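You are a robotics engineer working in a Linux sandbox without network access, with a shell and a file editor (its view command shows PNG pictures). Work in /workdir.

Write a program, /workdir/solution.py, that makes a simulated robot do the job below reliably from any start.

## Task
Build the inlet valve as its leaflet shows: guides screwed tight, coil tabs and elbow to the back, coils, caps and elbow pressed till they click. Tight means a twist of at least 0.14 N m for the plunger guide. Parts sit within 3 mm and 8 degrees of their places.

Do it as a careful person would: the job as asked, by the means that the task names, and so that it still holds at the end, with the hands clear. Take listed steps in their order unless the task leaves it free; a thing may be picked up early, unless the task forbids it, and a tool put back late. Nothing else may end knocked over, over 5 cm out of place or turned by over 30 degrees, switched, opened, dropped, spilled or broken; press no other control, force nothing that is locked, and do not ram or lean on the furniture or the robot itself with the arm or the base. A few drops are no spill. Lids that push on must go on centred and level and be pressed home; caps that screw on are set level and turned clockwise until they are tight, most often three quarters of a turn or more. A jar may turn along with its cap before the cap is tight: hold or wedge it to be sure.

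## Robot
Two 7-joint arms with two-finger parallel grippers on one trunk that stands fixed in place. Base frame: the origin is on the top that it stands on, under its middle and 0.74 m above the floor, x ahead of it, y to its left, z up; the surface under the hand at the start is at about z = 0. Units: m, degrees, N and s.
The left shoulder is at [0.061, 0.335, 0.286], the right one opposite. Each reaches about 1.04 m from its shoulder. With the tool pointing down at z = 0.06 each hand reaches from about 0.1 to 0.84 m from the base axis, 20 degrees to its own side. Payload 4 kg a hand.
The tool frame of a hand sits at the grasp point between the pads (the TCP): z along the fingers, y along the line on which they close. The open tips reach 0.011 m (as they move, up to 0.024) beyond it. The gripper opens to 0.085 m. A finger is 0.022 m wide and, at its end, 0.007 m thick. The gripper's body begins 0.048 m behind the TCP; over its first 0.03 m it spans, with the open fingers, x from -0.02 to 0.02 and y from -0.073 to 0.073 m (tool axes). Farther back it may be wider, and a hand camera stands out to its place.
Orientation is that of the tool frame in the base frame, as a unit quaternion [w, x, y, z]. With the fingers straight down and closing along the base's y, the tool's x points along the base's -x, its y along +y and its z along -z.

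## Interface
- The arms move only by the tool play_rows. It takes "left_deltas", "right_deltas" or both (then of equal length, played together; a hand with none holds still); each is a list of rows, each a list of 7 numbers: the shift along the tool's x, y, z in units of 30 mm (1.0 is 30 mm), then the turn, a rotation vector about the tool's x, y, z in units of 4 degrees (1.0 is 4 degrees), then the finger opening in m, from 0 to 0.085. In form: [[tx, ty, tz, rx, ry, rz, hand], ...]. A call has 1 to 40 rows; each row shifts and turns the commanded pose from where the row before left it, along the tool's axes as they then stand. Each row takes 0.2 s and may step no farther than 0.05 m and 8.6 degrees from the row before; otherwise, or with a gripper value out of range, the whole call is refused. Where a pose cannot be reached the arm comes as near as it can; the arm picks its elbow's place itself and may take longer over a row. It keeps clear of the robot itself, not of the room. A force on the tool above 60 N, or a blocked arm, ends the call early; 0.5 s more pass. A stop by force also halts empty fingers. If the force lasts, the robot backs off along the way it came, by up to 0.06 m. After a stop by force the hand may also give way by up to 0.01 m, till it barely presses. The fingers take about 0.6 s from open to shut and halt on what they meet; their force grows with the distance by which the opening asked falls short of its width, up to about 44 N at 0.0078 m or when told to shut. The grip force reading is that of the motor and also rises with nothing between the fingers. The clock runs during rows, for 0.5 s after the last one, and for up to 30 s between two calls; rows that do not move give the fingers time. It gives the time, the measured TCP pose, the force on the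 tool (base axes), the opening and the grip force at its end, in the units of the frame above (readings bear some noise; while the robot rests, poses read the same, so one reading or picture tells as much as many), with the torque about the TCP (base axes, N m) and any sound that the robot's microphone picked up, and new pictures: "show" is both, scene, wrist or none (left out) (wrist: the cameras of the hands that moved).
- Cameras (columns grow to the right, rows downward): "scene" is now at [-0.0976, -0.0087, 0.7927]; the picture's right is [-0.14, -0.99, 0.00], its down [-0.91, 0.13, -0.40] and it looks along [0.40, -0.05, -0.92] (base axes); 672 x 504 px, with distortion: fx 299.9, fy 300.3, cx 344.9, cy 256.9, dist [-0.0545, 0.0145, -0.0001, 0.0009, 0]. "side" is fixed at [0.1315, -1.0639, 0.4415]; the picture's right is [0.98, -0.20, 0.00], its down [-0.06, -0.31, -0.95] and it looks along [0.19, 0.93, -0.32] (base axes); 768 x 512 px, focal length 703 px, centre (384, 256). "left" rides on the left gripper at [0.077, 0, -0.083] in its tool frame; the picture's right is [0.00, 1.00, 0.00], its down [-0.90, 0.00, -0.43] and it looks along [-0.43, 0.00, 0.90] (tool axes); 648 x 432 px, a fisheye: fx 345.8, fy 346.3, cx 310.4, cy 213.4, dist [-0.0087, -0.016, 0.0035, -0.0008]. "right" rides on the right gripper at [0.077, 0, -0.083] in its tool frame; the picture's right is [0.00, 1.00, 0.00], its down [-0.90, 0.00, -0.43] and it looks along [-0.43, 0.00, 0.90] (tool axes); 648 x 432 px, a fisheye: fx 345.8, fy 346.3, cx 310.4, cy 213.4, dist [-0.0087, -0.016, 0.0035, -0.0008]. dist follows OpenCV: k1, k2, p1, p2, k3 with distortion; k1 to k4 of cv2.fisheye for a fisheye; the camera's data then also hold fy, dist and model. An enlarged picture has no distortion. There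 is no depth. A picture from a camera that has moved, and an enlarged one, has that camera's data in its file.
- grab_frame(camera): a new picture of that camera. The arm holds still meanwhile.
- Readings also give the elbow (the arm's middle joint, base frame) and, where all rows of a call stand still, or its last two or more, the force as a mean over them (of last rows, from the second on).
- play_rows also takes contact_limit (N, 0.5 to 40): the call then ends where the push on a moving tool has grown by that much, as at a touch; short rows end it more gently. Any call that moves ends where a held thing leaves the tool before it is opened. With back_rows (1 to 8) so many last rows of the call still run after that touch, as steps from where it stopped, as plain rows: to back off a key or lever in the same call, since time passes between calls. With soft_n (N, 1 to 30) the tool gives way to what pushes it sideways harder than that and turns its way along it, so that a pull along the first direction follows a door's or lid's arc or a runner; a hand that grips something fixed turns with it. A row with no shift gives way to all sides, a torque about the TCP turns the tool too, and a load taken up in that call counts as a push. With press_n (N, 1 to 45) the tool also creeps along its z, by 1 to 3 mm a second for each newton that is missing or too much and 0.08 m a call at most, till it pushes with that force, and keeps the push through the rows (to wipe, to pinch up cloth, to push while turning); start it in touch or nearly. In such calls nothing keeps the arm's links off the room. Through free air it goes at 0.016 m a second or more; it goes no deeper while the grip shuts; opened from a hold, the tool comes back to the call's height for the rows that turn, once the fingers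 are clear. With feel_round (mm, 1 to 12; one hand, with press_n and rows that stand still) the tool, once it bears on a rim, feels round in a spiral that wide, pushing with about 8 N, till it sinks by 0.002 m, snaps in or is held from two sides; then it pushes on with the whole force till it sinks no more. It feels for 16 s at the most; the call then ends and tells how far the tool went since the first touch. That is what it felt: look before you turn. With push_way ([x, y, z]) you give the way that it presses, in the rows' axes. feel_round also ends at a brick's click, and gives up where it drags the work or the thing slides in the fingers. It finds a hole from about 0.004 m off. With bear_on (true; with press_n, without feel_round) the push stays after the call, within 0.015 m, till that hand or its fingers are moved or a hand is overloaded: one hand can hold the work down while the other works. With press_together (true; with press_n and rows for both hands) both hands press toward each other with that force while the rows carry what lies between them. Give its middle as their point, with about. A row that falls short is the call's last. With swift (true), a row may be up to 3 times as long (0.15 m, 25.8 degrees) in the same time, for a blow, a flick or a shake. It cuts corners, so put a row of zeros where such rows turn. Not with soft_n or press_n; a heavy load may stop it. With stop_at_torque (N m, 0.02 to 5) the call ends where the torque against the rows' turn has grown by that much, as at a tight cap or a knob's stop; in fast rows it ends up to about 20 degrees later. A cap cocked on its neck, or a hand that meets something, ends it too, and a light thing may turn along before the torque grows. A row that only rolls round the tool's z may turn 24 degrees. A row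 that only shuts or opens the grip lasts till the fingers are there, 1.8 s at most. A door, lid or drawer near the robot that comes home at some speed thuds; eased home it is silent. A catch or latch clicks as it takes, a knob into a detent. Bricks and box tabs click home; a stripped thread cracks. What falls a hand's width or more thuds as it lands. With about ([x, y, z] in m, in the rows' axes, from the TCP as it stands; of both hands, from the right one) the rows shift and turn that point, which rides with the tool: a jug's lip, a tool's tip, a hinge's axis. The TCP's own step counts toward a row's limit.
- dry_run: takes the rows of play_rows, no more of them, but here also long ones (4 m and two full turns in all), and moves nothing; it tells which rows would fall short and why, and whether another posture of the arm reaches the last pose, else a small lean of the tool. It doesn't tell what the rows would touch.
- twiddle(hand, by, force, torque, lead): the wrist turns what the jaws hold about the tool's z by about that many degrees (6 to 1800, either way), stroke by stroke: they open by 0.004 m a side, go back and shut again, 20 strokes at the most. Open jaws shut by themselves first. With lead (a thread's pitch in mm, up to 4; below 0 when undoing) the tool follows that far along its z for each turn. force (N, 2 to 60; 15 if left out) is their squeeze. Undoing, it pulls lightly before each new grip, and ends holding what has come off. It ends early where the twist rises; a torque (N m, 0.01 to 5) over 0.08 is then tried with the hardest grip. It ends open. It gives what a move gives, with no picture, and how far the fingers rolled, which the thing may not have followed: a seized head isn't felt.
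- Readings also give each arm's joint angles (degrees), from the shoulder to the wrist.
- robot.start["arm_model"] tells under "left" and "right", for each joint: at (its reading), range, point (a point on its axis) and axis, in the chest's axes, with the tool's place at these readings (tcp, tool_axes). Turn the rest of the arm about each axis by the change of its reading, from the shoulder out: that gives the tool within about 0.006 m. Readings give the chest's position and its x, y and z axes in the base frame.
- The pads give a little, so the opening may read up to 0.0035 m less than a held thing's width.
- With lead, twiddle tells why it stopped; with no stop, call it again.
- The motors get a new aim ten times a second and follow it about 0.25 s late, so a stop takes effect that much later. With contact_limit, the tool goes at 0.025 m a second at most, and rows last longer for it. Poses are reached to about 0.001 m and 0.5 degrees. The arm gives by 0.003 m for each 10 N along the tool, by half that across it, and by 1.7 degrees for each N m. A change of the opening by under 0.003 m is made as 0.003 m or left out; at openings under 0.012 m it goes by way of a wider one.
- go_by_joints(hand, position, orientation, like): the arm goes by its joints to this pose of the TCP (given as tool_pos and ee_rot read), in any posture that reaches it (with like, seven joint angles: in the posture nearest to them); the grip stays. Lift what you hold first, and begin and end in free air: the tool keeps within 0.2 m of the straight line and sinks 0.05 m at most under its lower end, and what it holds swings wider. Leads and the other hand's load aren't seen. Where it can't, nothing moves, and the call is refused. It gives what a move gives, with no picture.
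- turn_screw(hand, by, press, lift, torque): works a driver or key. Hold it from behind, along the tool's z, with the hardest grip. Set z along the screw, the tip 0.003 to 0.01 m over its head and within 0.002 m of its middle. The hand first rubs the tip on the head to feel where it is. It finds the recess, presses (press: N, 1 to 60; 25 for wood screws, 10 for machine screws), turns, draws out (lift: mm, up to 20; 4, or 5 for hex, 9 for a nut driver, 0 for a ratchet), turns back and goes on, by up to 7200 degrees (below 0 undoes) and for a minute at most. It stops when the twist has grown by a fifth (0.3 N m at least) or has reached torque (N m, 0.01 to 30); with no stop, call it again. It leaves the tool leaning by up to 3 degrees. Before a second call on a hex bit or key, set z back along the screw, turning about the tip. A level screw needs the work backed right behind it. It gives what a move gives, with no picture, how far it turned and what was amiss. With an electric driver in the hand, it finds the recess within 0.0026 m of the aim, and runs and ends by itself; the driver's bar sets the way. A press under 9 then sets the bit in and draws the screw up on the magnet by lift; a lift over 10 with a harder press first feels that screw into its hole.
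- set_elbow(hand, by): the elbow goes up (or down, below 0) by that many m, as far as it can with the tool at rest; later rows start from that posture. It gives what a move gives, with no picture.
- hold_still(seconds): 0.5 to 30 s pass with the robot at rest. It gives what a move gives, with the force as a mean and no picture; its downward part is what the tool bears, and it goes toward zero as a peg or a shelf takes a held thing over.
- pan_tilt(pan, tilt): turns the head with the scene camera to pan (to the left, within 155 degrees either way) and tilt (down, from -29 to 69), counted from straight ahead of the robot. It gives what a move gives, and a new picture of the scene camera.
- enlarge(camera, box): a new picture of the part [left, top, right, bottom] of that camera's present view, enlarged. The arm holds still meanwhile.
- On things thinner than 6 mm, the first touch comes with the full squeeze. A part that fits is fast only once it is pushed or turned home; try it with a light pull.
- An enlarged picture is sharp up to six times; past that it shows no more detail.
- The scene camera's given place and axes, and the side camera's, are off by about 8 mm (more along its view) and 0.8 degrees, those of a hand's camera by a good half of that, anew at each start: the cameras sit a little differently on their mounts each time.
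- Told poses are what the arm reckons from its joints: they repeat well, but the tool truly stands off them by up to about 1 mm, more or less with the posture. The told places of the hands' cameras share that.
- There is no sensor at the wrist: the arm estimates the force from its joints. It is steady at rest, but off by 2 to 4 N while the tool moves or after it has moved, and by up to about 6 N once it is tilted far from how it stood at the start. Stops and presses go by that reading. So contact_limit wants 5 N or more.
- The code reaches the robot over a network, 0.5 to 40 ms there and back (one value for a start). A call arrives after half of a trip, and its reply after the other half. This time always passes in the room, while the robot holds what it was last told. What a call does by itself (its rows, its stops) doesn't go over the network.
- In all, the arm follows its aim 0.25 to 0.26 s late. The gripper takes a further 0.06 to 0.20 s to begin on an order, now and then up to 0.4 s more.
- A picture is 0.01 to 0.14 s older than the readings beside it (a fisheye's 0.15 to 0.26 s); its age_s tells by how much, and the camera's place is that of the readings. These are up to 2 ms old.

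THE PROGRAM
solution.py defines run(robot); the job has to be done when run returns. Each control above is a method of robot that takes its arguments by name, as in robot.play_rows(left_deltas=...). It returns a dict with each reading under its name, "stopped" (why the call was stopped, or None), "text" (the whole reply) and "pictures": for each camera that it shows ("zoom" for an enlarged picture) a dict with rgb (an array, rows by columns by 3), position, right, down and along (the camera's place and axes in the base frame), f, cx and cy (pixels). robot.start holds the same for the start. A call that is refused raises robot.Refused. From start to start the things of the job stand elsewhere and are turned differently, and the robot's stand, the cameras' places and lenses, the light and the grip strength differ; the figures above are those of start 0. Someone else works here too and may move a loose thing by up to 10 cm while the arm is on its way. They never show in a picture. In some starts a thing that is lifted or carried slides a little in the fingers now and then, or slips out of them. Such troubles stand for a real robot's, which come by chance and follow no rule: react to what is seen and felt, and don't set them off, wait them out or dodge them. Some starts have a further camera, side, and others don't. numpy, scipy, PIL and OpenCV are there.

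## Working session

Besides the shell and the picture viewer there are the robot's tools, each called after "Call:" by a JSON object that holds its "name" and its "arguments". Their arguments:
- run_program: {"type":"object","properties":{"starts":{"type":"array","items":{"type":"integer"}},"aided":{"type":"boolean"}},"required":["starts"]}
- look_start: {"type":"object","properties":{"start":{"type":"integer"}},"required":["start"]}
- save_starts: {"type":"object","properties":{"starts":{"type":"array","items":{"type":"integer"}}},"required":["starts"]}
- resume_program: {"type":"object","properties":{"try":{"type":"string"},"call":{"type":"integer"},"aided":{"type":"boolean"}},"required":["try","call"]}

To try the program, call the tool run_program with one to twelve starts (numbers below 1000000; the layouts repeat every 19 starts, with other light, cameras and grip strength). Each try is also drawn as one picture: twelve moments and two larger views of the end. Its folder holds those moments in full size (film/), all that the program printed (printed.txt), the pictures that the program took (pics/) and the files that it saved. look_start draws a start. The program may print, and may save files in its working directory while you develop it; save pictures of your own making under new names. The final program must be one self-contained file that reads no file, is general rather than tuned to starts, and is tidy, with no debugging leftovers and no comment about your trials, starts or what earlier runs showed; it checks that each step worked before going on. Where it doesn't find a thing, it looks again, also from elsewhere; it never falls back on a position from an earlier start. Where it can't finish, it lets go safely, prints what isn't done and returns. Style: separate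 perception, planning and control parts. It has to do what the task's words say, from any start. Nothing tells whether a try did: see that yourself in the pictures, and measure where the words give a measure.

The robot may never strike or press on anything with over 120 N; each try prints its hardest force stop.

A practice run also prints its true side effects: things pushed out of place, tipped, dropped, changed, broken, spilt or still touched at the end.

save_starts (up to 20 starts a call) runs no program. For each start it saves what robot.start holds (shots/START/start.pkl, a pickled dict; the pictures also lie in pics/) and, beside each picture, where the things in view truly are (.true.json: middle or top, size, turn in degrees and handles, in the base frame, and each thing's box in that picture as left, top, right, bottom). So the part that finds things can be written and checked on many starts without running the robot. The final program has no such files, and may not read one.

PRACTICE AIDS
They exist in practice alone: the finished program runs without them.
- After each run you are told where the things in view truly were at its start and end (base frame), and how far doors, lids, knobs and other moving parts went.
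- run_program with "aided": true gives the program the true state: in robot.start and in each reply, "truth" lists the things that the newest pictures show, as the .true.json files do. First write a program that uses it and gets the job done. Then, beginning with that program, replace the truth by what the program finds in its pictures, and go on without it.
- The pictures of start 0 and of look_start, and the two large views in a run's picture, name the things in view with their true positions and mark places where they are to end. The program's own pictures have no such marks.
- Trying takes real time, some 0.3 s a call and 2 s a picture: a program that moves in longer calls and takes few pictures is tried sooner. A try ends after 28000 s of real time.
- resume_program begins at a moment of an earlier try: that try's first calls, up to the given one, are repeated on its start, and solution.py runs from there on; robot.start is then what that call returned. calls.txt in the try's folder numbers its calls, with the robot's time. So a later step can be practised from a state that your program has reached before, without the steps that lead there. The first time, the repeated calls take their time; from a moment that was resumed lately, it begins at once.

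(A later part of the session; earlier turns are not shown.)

View /workdir/pics/screen.png

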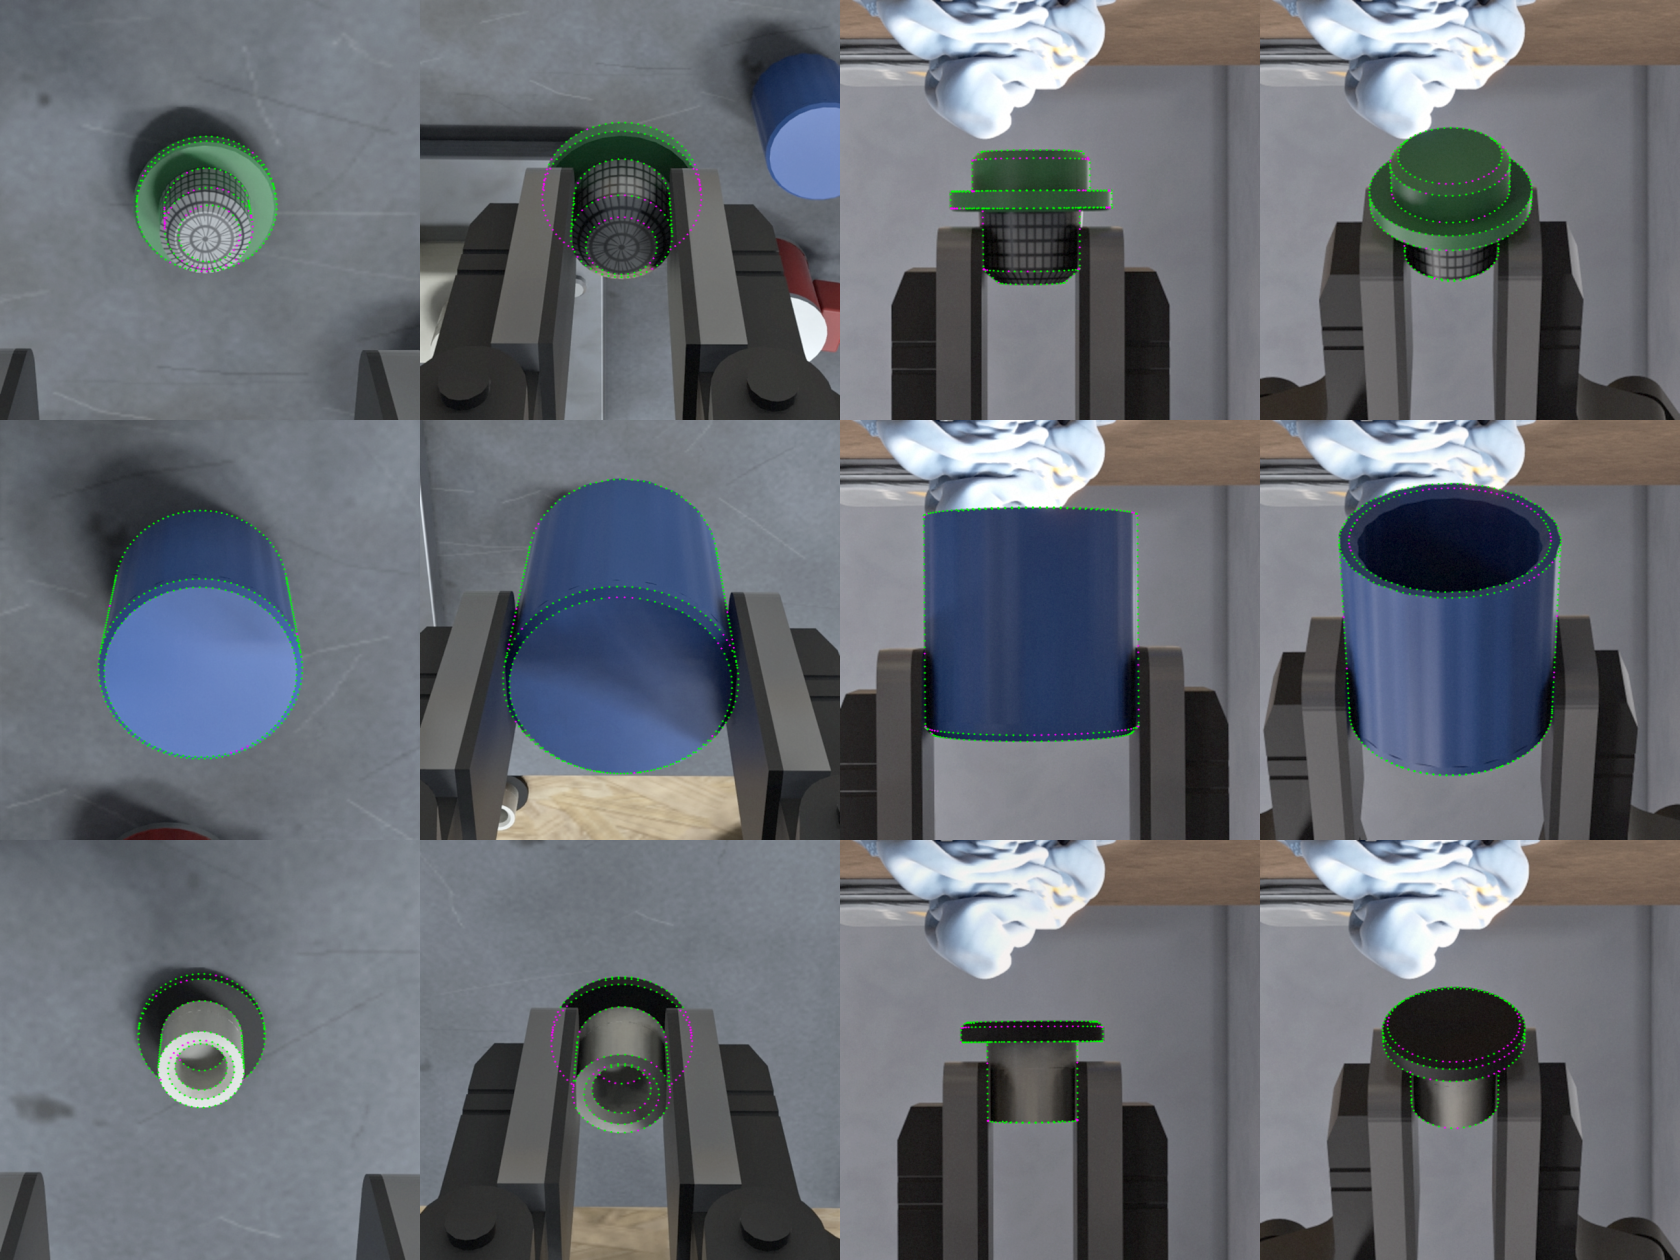

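View /workdir/pics/coil.png

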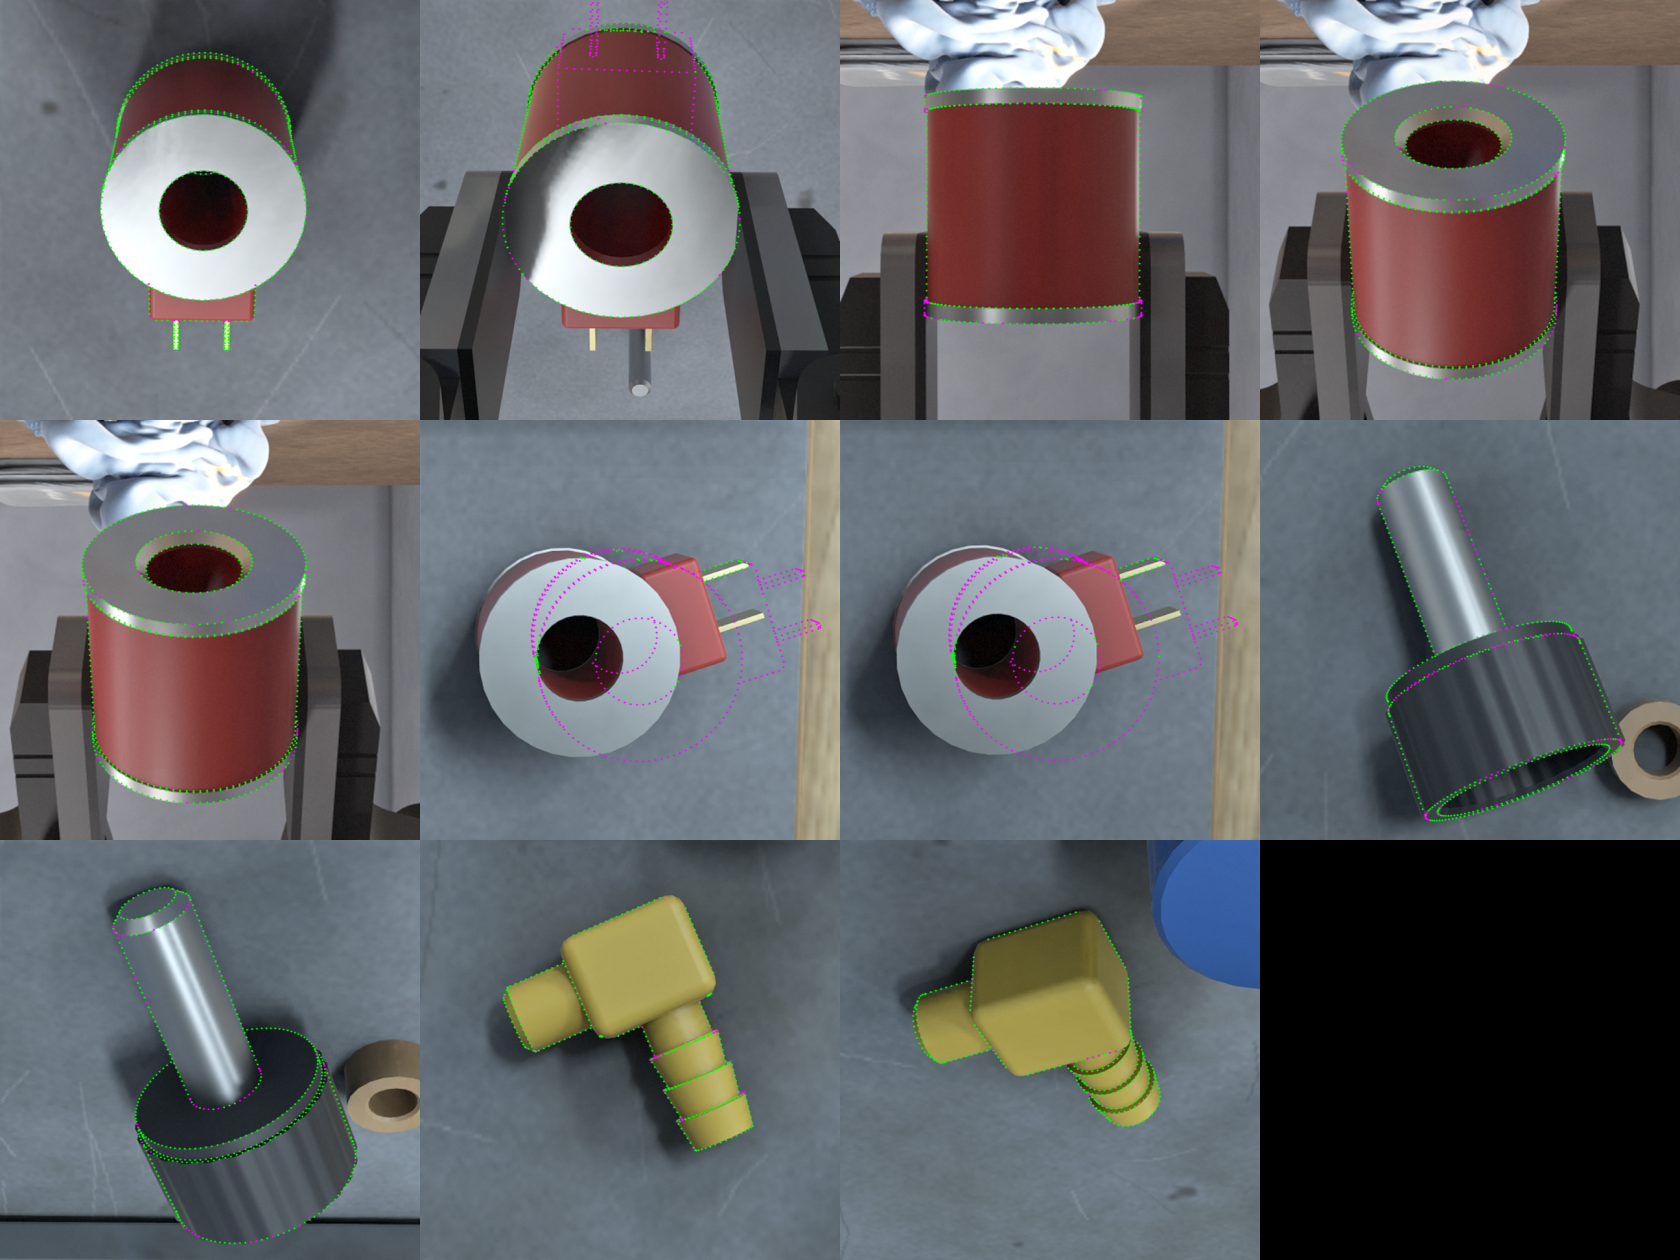

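```bash
cd /workdir && ls && cat src/0_head.py src/a_geometry.py
```

```text
exp
mont.py
pics
runs
shots
solution.py
src
start0
import functools
import itertools

import cv2
import numpy as np
from scipy import ndimage
from scipy.spatial.transform import Rotation


# ======================================================================================
# Geometry: rigid frames (4 x 4 matrices, metres) and the solids that models are made of
# ======================================================================================

MM = 0.001
UP = np.array([0.0, 0.0, 1.0])


def unit(v):
    v = np.asarray(v, float)
    return v / np.maximum(np.linalg.norm(v, axis=-1, keepdims=True), 1e-12)


def frame(rotation=None, position=(0.0, 0.0, 0.0)):
    result = np.eye(4)
    if rotation is not None:
        result[:3, :3] = rotation
    result[:3, 3] = position
    return result


def shift(x=0.0, y=0.0, z=0.0):
    return frame(None, (x, y, z))


def turn(axis, degrees):
    """A turn about 'x', 'y', 'z' or a vector."""
    axis = np.eye(3)["xyz".index(axis)] if isinstance(axis, str) else unit(axis)
    return frame(Rotation.from_rotvec(axis * np.radians(degrees)).as_matrix())


def turn_onto(a, b):
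    """The shortest turn that takes direction a to direction b."""
    axis = np.cross(a, b)
    if np.linalg.norm(axis) < 1e-9:
        axis = np.cross(a, (0.3, 0.5, 0.8))
    return turn(axis, angle_between(a, b))


def angle_between(a, b):
    return np.degrees(np.arccos(np.clip(np.sum(unit(a) * unit(b), axis=-1), -1.0, 1.0)))


def inverse(pose):
    return frame(pose[:3, :3].T, -pose[:3, :3].T @ pose[:3, 3])


def carry(pose, points):
    """Points taken through one frame, or through each of a stack of frames."""
    moved = points @ np.swapaxes(pose[..., :3, :3], -1, -2)
    return moved + (pose[:3, 3] if pose.ndim == 2 else pose[..., None, :3, 3])


def small_move(vector):
    """The frame for three shifts and a rotation vector."""
    return frame(Rotation.from_rotvec(vector[3:]).as_matrix(), vector[:3])


def move_between(a, b):
    """The shifts and the rotation vector that lead from frame a to frame b, in a's axes."""
    step = inverse(a) @ b
    return np.concatenate([step[:3, 3], Rotation.from_matrix(step[:3, :3]).as_rotvec()])


def spaced(low, high, step):
    """The middles of equal cells, none longer than step, between two values."""
    count = max(1, int(np.ceil(abs(high - low) / step)))
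    return low + (np.arange(count) + 0.5) * (high - low) / count


class Turned:
    """A solid of revolution about the z axis of its place.

    The outline is a closed loop of (radius, height, paint) in mm. It runs outward along the
    bottom and up the outside; each paint is that of the stretch which starts at its corner.
    """

    CELL = 0.1 * MM

    def __init__(self, outline, place=None):
        self.corners = np.array([c[:2] for c in outline], float) * MM
        self.paints = [c[2] for c in outline]
        self.place = np.eye(4) if place is None else place
        self.from_owner = inverse(self.place)
        self.floor = self.corners[:, 1].min() - 2 * MM
        loop = np.vstack([self.corners, self.corners * (-1, 1)]) - (0.0, self.floor)
        middle = int((loop[:, 0].max() + 2 * MM) / self.CELL)
        mask = np.zeros((int((loop[:, 1].max() + 2 * MM) / self.CELL), 2 * middle + 1), np.uint8)
        for half in np.split(loop, 2):
            cv2.fillPoly(mask, [np.rint(half / self.CELL + (middle, 0)).astype(np.int32)], 1)
        field = cv2.distanceTransform(1 - mask, cv2.DIST_L2, 5) - cv2.distanceTransform(mask, cv2.DIST_L2, 5)
        self.field = field[:, middle:] * self.CELL

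    def stretches(self):
        for i, paint in enumerate(self.paints):
            a, b = self.corners[i], self.corners[(i + 1) % len(self.paints)]
            if max(a[0], b[0]) > 0:
                yield a, b, unit((b[1] - a[1], a[0] - b[0])), paint

    def distance(self, points):
        local = carry(self.from_owner, points)
        row = (local[..., 2] - self.floor) / self.CELL
        column = np.hypot(local[..., 0], local[..., 1]) / self.CELL
        rows, columns = self.field.shape
        near_row, near_column = np.clip(row, 0, rows - 1), np.minimum(column, columns - 1)
        beyond = np.hypot(row - near_row, column - near_column) * self.CELL
        return self.field[(near_row + 0.5).astype(int), (near_column + 0.5).astype(int)] + beyond

    def lines(self, eye, step):
        """Points, with directions, on the creases and on the outline as seen from the eye."""
        eye = carry(self.from_owner, eye)
        points, directions = [], []
        for radius, height in self.corners[self.corners[:, 0] > 0]:
            around = spaced(0, 2 * np.pi, step / radius)
            c, s = np.cos(around), np.sin(around)
            points.append(np.stack([radius * c, radius * s, np.full_like(c, height)], 1))
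            directions.append(np.stack([-s, c, 0 * c], 1))
        for a, b, normal, _ in self.stretches():
            reach = normal[0] * np.hypot(eye[0], eye[1])
            offset = normal[0] * a[0] + normal[1] * (a[1] - eye[2])
            if normal[0] < 0.1 or abs(offset) >= reach:
                continue
            along = a + spaced(0, 1, step / np.linalg.norm(b - a))[:, None] * (b - a)
            for side in (-1, 1):
                around = np.arctan2(eye[1], eye[0]) + side * np.arccos(offset / reach)
                lift = np.array([[np.cos(around), np.sin(around), 0], [0, 0, 1]])
                points.append(along @ lift)
                directions.append(np.tile(unit((b - a) @ lift), (len(along), 1)))
        return carry(self.place, np.vstack(points)), np.vstack(directions) @ self.place[:3, :3].T

    def skin(self, step):
        """Patches of the surface: (points, normals scaled by their area, paint)."""
        for a, b, normal, paint in self.stretches():
            length = np.linalg.norm(b - a)
            shares = spaced(0, 1, step / length)
            for radius, height in a + shares[:, None] * (b - a):
                around = spaced(0, 2 * np.pi, step / radius) + height / step
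                c, s, one = np.cos(around), np.sin(around), np.ones(len(around))
                area = length / len(shares) * 2 * np.pi * radius / len(around)
                points = np.stack([radius * c, radius * s, height * one], 1)
                normals = np.stack([normal[0] * c, normal[0] * s, normal[1] * one], 1)
                yield carry(self.place, points), area * normals @ self.place[:3, :3].T, paint


class Block:
    """A box between two corners (mm), with its edges rounded by a radius."""

    def __init__(self, low, high, paint="plain", rounding=0.0):
        low, high = np.array(low, float) * MM, np.array(high, float) * MM
        self.middle, self.half = (low + high) / 2, np.abs(high - low) / 2
        self.paint, self.rounding = paint, rounding * MM

    def distance(self, points):
        out = np.abs(points - self.middle) - self.half + self.rounding
        return np.linalg.norm(np.maximum(out, 0), axis=-1) + np.minimum(out.max(-1), 0) - self.rounding

    def lines(self, eye, step):
        points, directions = [np.zeros((0, 3))], [np.zeros((0, 3))]
        core = self.half - self.rounding
        for axis, first, second in itertools.product(range(3), (-1, 1), (-1, 1)):
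            direction, corner = np.eye(3)[axis], np.roll((0, first, second), axis)
            anchor = self.middle + corner * core
            bulge = unit(np.cross(direction, eye - anchor))
            bulge *= 1 if bulge @ corner > 0 else -1
            if np.any(bulge * corner < 0):
                if self.rounding > 1 * MM:
                    continue
                bulge = unit(corner)
            along = spaced(-core[axis], core[axis], step)
            points.append(anchor + self.rounding * bulge + along[:, None] * direction)
            directions.append(np.tile(direction, (len(along), 1)))
        return np.vstack(points), np.vstack(directions)

    def skin(self, step):
        for axis, side in itertools.product(range(3), (-1, 1)):
            ranges = [spaced(-h, h, step) for h in self.half]
            ranges[axis] = [side * self.half[axis]]
            points = np.array(list(itertools.product(*ranges))) + self.middle
            area = 4 * np.prod(self.half) / self.half[axis] / len(points)
            yield points, np.tile(side * area * np.eye(3)[axis], (len(points), 1)), self.paint


class Model:
    """A rigid thing made of solids."""

    def __init__(self, solids, step=1.5 * MM):
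        self.solids, self.step = solids, step

    def distance(self, points):
        return np.min([solid.distance(points) for solid in self.solids], axis=0)

    def hides(self, points, eye):
        """Whether this thing stands between each point and the eye (both in its own frame)."""
        rays = unit(eye - points)
        travelled = np.full(len(points), 0.6 * MM)
        hidden = np.zeros(len(points), bool)
        going = np.arange(len(points))
        for _ in range(40):
            gap = self.distance(points[going] + travelled[going, None] * rays[going])
            hidden[going] = gap < -0.2 * MM
            travelled[going] += np.maximum(gap, 0.7 * MM)
            going = going[~hidden[going] & (travelled[going] < 0.09)]
            if not len(going):
                break
        return hidden

    def lines(self, eye):
        """The points of its edges that can be seen from the eye, with their directions."""
        found = [solid.lines(eye, self.step) for solid in self.solids]
        points, directions = (np.vstack(column) for column in zip(*found))
        seen = ~self.hides(points, eye)
        return points[seen], directions[seen]

    @functools.lru_cache(maxsize=None)
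    def skin(self, step):
        """Points, area-scaled normals and paints of the outer surface."""
        patches = [patch for solid in self.solids for patch in solid.skin(step)]
        points, normals = (np.vstack([patch[i] for patch in patches]) for i in (0, 1))
        paints = np.concatenate([[patch[2]] * len(patch[0]) for patch in patches])
        outside = self.distance(points + 0.4 * MM * unit(normals)) > 0.1 * MM
        return points[outside], normals[outside], paints[outside]
```

```bash
cd /workdir && cat src/c_views.py && cat exp/base.py
```

```text
# ======================================================================================
# Perception: pictures, and fitting models to the edges in them
# ======================================================================================

class View:
    """An undistorted picture with the pose of its camera (x right, y down, z along the view)."""

    def __init__(self, picture, mounting=None, blinds=()):
        self.rgb = np.asarray(picture["rgb"])
        self.focal = float(picture["f"])
        self.centre = np.array([picture["cx"], picture["cy"]]) - 0.5
        axes = np.array([picture["right"], picture["down"], picture["along"]], float).T
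        self.told = frame(Rotation.from_matrix(axes).as_matrix(), picture["position"])
        self.pose = self.told if mounting is None else self.told @ mounting
        self.size = np.array(self.rgb.shape[1::-1])
        self.blinds = list(blinds)      # (model, pose): things that may stand in the way

    def pixels(self, in_camera):
        return self.focal * in_camera[..., :2] / np.maximum(in_camera[..., 2:], 1e-3) + self.centre

    def project(self, points):
        return self.pixels(carry(inverse(self.pose), np.asarray(points)))

    def rays(self, pixels):
        flat = (np.asarray(pixels, float) - self.centre) / self.focal
        return unit(np.concatenate([flat, np.ones_like(flat[..., :1])], -1) @ self.pose[:3, :3].T)

    def at_height(self, pixels, height):
        rays = self.rays(pixels)
        return self.pose[:3, 3] + rays * (height - self.pose[2, 3]) / np.minimum(rays[..., 2:], -1e-3)

    def within(self, pixels, margin=0):
        return np.all((pixels >= margin) & (pixels <= self.size - 1 - margin), axis=-1)

    def unblocked(self, points):
        """Whether each point lies in the picture with no known thing before it."""
        clear = self.within(self.project(points), 3)
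        eye = self.pose[:3, 3]
        for model, pose in self.blinds:
            local = inverse(pose)
            clear[clear] = ~model.hides(carry(local, points[clear]), carry(local, eye))
        return clear

    def slopes(self, blur):
        """Colour gradients (x then y) of a picture with its shadows lifted, and their noise."""
        tones = cv2.GaussianBlur(np.log(self.rgb.astype(np.float32) + 25), (0, 0), blur)
        slopes = [cv2.Sobel(tones, -1, *order, scale=blur / 8) for order in ((1, 0), (0, 1))]
        return slopes, float(np.percentile(np.linalg.norm(slopes[0][::4, ::4], axis=-1), 30))

    def edges_across(self, pixels, normals, reach):
        """Offsets (px) and strengths (0 to 1) of the edges that cross each search line."""
        step = max(1.0, reach / 8)
        (slope_x, slope_y), noise = self.slopes(2 ** (round(2 * np.log2(step)) / 2) * 1.1)
        count = int(np.ceil(reach / step)) + 1
        offsets = np.arange(-count, count + 1) * step
        spots = (pixels[:, None] + offsets[:, None] * normals[:, None]).astype(np.float32)
        gx, gy = (cv2.remap(g, spots, None, cv2.INTER_LINEAR) for g in (slope_x, slope_y))
        nx, ny = normals[:, None, :1], normals[:, None, 1:]
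        across, along = np.linalg.norm(gx * nx + gy * ny, axis=-1), np.linalg.norm(gy * nx - gx * ny, axis=-1)
        before, here, after = across[:, :-2], across[:, 1:-1], across[:, 2:]
        peak = (here > before) & (here >= after)
        fine = 0.5 * (before - after) / np.minimum(before - 2 * here + after, -1e-9)
        power = np.maximum(here - 1.5 * along[:, 1:-1], 0) ** 2 * peak
        return offsets[1:-1] + step * fine * peak, power / (power + (0.012 + 3 * noise) ** 2)


class Sighting:
    """The visible edge points of a model at some pose, and the picture's edges near them."""

    def __init__(self, view, model, in_camera, reach):
        points, directions = model.lines(inverse(in_camera)[:3, 3])
        seen = view.unblocked(carry(view.pose @ in_camera, points))
        self.view, self.points, self.share_seen = view, points[seen], seen.mean() if len(seen) else 0.0
        spots = carry(in_camera, self.points)
        self.pixels = view.pixels(spots)
        run = view.pixels(carry(in_camera, self.points + 1e-4 * directions[seen])) - self.pixels
        self.scale = view.focal / max(np.median(spots[:, 2]) if len(spots) else 1.0, 0.02)
        self.normals = unit(run[:, ::-1] * (1, -1))
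        self.lengths = np.minimum(np.linalg.norm(run, axis=1) / (1e-4 * self.scale), 1.0)
        self.offsets = self.strengths = np.zeros((0, 1))
        if len(spots):
            self.offsets, self.strengths = view.edges_across(self.pixels, self.normals, max(reach * self.scale, 3))

    def moved(self, in_camera):
        """How far (px) each edge point goes across its edge when the model takes another pose."""
        return np.sum((self.view.pixels(carry(in_camera, self.points)) - self.pixels) * self.normals, axis=1)

    def match(self, moved, spread):
        """For each edge point: the way (px) to the picture's edges, and how sure that is."""
        gaps = self.offsets - moved[:, None]
        weights = self.strengths * np.exp(-0.5 * (gaps / max(spread * self.scale, 0.8)) ** 2)
        total = weights.sum(1)
        return (weights * gaps).sum(1) / (total + 1e-9), self.lengths * np.minimum(total, 1.0)


def fit_edges(subjects, poses_for, loose, reaches, start=None):
    """Finds the unknowns that lay models' edges on their pictures' edges.

    subjects is a list of (view, model); poses_for(unknowns) gives each model's pose in its
    camera; loose tells how far each unknown may be expected to stray from zero; reaches are
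    the ever shorter distances over which edges are sought. Returns the unknowns and, for each
    subject, the share of its edges that the picture bears out.
    """
    loose = np.asarray(loose, float)
    unknowns = np.zeros(len(loose)) if start is None else np.array(start, float)
    for reach in reaches:
        poses = poses_for(unknowns)
        sightings = [Sighting(view, model, pose, reach) for (view, model), pose in zip(subjects, poses)]
        nudged = [poses_for(unknowns + 1e-5 * axis) for axis in np.eye(len(loose))]
        slopes = [np.stack([s.moved(other[i]) for other in nudged], 1) / 1e-5 for i, s in enumerate(sightings)]
        change = np.zeros(len(loose))
        for spread in reach * np.array([0.6, 0.6, 0.5, 0.4, 0.3, 0.3]):
            normal, pull = np.diag(loose ** -2.0), -(unknowns + change) / loose ** 2
            for sighting, slope in zip(sightings, slopes):
                gaps, weights = sighting.match(slope @ change, spread)
                weights = weights / max(3 * spread * sighting.scale, 2.0) ** 2
                normal = normal + slope.T @ (slope * weights[:, None])
                pull = pull + slope.T @ (weights * gaps)
            change += 1.3 * np.linalg.solve(normal, pull)
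        unknowns = unknowns + change
    support = [s.match(slope @ change, 0.25 * MM)[1].sum() / max(s.lengths.sum(), 20.0)
               for s, slope in zip(sightings, slopes)]
    return unknowns, np.array(support)
import numpy as np, cv2, pickle, time
from scipy.spatial.transform import Rotation as Rot
np.set_printoptions(precision=4,suppress=True,linewidth=160)
DOWN=np.diag([-1.,1,-1])
def rz(a): return Rot.from_euler('z',a,degrees=True).as_matrix()
def ry(a): return Rot.from_euler('y',a,degrees=True).as_matrix()
def rx(a): return Rot.from_euler('x',a,degrees=True).as_matrix()
def pose(r, hand):
    q = r[hand+'_ee_rot']
    return np.array(r[hand+'_tool_pos']), Rot.from_quat([q[1],q[2],q[3],q[0]]).as_matrix()
def quat(R):
    q=Rot.from_matrix(R).as_quat(); return [float(q[3]),float(q[0]),float(q[1]),float(q[2])]
def rows_to(p,R,p1,R1,w,step=0.045,ang=8):
    rv = Rot.from_matrix(R.T@R1).as_rotvec()
    n = max(1,int(np.ceil(max(np.linalg.norm(p1-p)/step, np.degrees(np.linalg.norm(rv))/ang))))
    out=[]
    for i in range(n):
        Ri = R@Rot.from_rotvec(rv*i/n).as_matrix()
        out.append(list(Ri.T@(p1-p)/n/0.03)+list(np.degrees(rv)/n/4)+[w])
    return [[float(x) for x in r] for r in out]
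def proj(cam,P):
    d=np.asarray(P,float)-cam['position']; v=np.stack([d@cam['right'],d@cam['down'],d@cam['along']],-1)
    if cam.get('model')=='fisheye':
        h=np.hypot(v[...,0],v[...,1]); th=np.arctan2(h,v[...,2]); k=cam['dist']
        thd=th*(1+k[0]*th**2+k[1]*th**4+k[2]*th**6+k[3]*th**8); s=thd/np.maximum(h,1e-9)
        return np.stack([cam['f']*v[...,0]*s+cam['cx'],cam['fy']*v[...,1]*s+cam['cy']],-1)
    x,y=v[...,0]/v[...,2],v[...,1]/v[...,2]; k=cam.get('dist',[0]*5); r2=x*x+y*y; s=1+k[0]*r2+k[1]*r2*r2
    return np.stack([cam['f']*x*s+cam['cx'],cam.get('fy',cam['f'])*y*s+cam['cy']],-1)
class Kin:
    def __init__(s,m,chest):
        s.at=np.radians(m['at']); s.lim=np.radians(m['range']); s.pt=np.array(m['point'])+chest
        s.ax=np.array(m['axis']); s.ax/=np.linalg.norm(s.ax,axis=1)[:,None]
        s.tcp=np.array(m['tcp'])+chest; s.R=np.array(m['tool_axes']).T
    def fk(s,q):
        n=len(q); R=np.tile(np.eye(3),(n,1,1)); t=np.zeros((n,3)); P=[];A=[]
        for j in range(7):
            P.append(R@s.pt[j]+t); A.append(R@s.ax[j])
            Rj=Rot.from_rotvec(np.outer(q[:,j]-s.at[j],s.ax[j])).as_matrix()
            R=R@Rj; t=P[-1]-R@s.pt[j]
        return R@s.tcp+t,R@s.R,np.stack(P,1),np.stack(A,1)
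    def ik(s,p,R,q,it=60):
        q=q.copy(); lo=s.lim[:,0]+0.08; hi=s.lim[:,1]-0.08
        for i in range(it):
            t,Rt,P,A=s.fk(q)
            e=np.concatenate([p-t,0.3*Rot.from_matrix(R@Rt.transpose(0,2,1)).as_rotvec()],1)
            J=np.concatenate([np.cross(A,t[:,None]-P),0.3*A],2).transpose(0,2,1)
            dq=(J.transpose(0,2,1)@np.linalg.solve(J@J.transpose(0,2,1)+1e-4*np.eye(6),e[...,None]))[...,0]
            dq*=np.minimum(1,0.4/np.abs(dq).max(1,keepdims=True).clip(1e-9))
            q=np.clip(q+dq,lo,hi)
        return q,np.linalg.norm(e,axis=1)
class Bot:
    def __init__(s,robot):
        s.robot=robot; s.r=robot.start; s.w={'left':0.085,'right':0.085}
        s.kin={h:Kin(robot.start['arm_model'][h],np.array([0,0,0.2858])) for h in s.w}
        s.cam={h:robot.start['pictures'][h] for h in s.w}
        s.log=[]
    def go(s,hand,p1,R1=None,w=None,show=None,still=1,step=0.045,**k):
        p,R=pose(s.r,hand)
        if w is not None: s.w[hand]=w
        w=s.w[hand]
        kw={hand+'_deltas':rows_to(p,R,np.array(p1,float),R if R1 is None else R1,w,step)+[[0,0,0,0,0,0,w]]*still}
        if show: kw['show']=show
        s.r=s.robot.play_rows(**kw,**k)
        if s.r['stopped']: print('STOP',s.r['stopped'])
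        return s.r
    def grip(s,hand,w,**k):
        s.w[hand]=w; s.r=s.robot.play_rows(**{hand+'_deltas':[[0,0,0,0,0,0,w]]*3},**k); return s.r
    def jump(s,hand,p,R):
        K=s.kin[hand]; q0=np.radians(s.r[hand+'_joint angles'])
        rng=np.random.default_rng(0)
        seeds=np.vstack([q0,rng.uniform([-1.5,0,-1.2,0.5,-1,0,-3],[1.5,1.2,1.2,2.3,1,1.8,3],(60,7))])
        q,e=K.ik(np.array(p,float),R,seeds)
        P=K.fk(q)[2]
        c=1e3*(e>1e-3)+0.15*np.abs(q-q0).sum(1)-6*P[:,3,2]+0.5*np.abs(q[:,2])+(np.abs(q[:,6])>2.7)*1+2*(q[:,1]<0)
        for i in np.argsort(c)[:4]:
            if c[i]>500: break
            try:
                s.r=s.robot.go_by_joints(hand=hand,position=[float(x) for x in p],orientation=quat(R),like=[float(x) for x in np.degrees(q[i])])
                s.like=np.degrees(q[i]); return True
            except s.robot.Refused as ex: print('refused',hand,np.round(p,3),np.degrees(q[i]).round(),ex)
        print('NOJUMP',hand,p); return False
    def fish(s,hand):
        p,R=pose(s.r,hand); c=dict(s.cam[hand]); c['position']=p+R@[0.077,0,-0.083]
        c['right']=R@[0,1,0]; c['down']=R@[-0.9025,0,-0.4307]; c['along']=R@[-0.4307,0,0.9025]; return c
    def zoom(s,cam,box,tag=None):
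        z=s.robot.enlarge(camera=cam,box=[int(round(b)) for b in box]); pic=z['pictures']['zoom']
        s.log.append(dict(cam=cam,tag=tag,pic=pic,box=box,read={k:v for k,v in s.r.items() if k not in('pictures','text')},truth=z.get('truth')))
        return pic
    def zoom_at(s,hand,c,half,tag=None):
        u=proj(s.fish(hand),c); u=np.clip(u,half,[648-half,432-half])
        return s.zoom(hand,[u[0]-half,u[1]-half,u[0]+half,u[1]+half],tag)
    def view_pose(s,c,yaw,pitch,dist):
        R1=rz(yaw)@ry(pitch)@DOWN
        return np.array(c)-R1@(np.array([0.077,0,-0.083])+np.array([-0.4307,0,0.9025])*dist),R1
    def save(s,name='log.pkl'): pickle.dump(s.log,open(name,'wb'))
```

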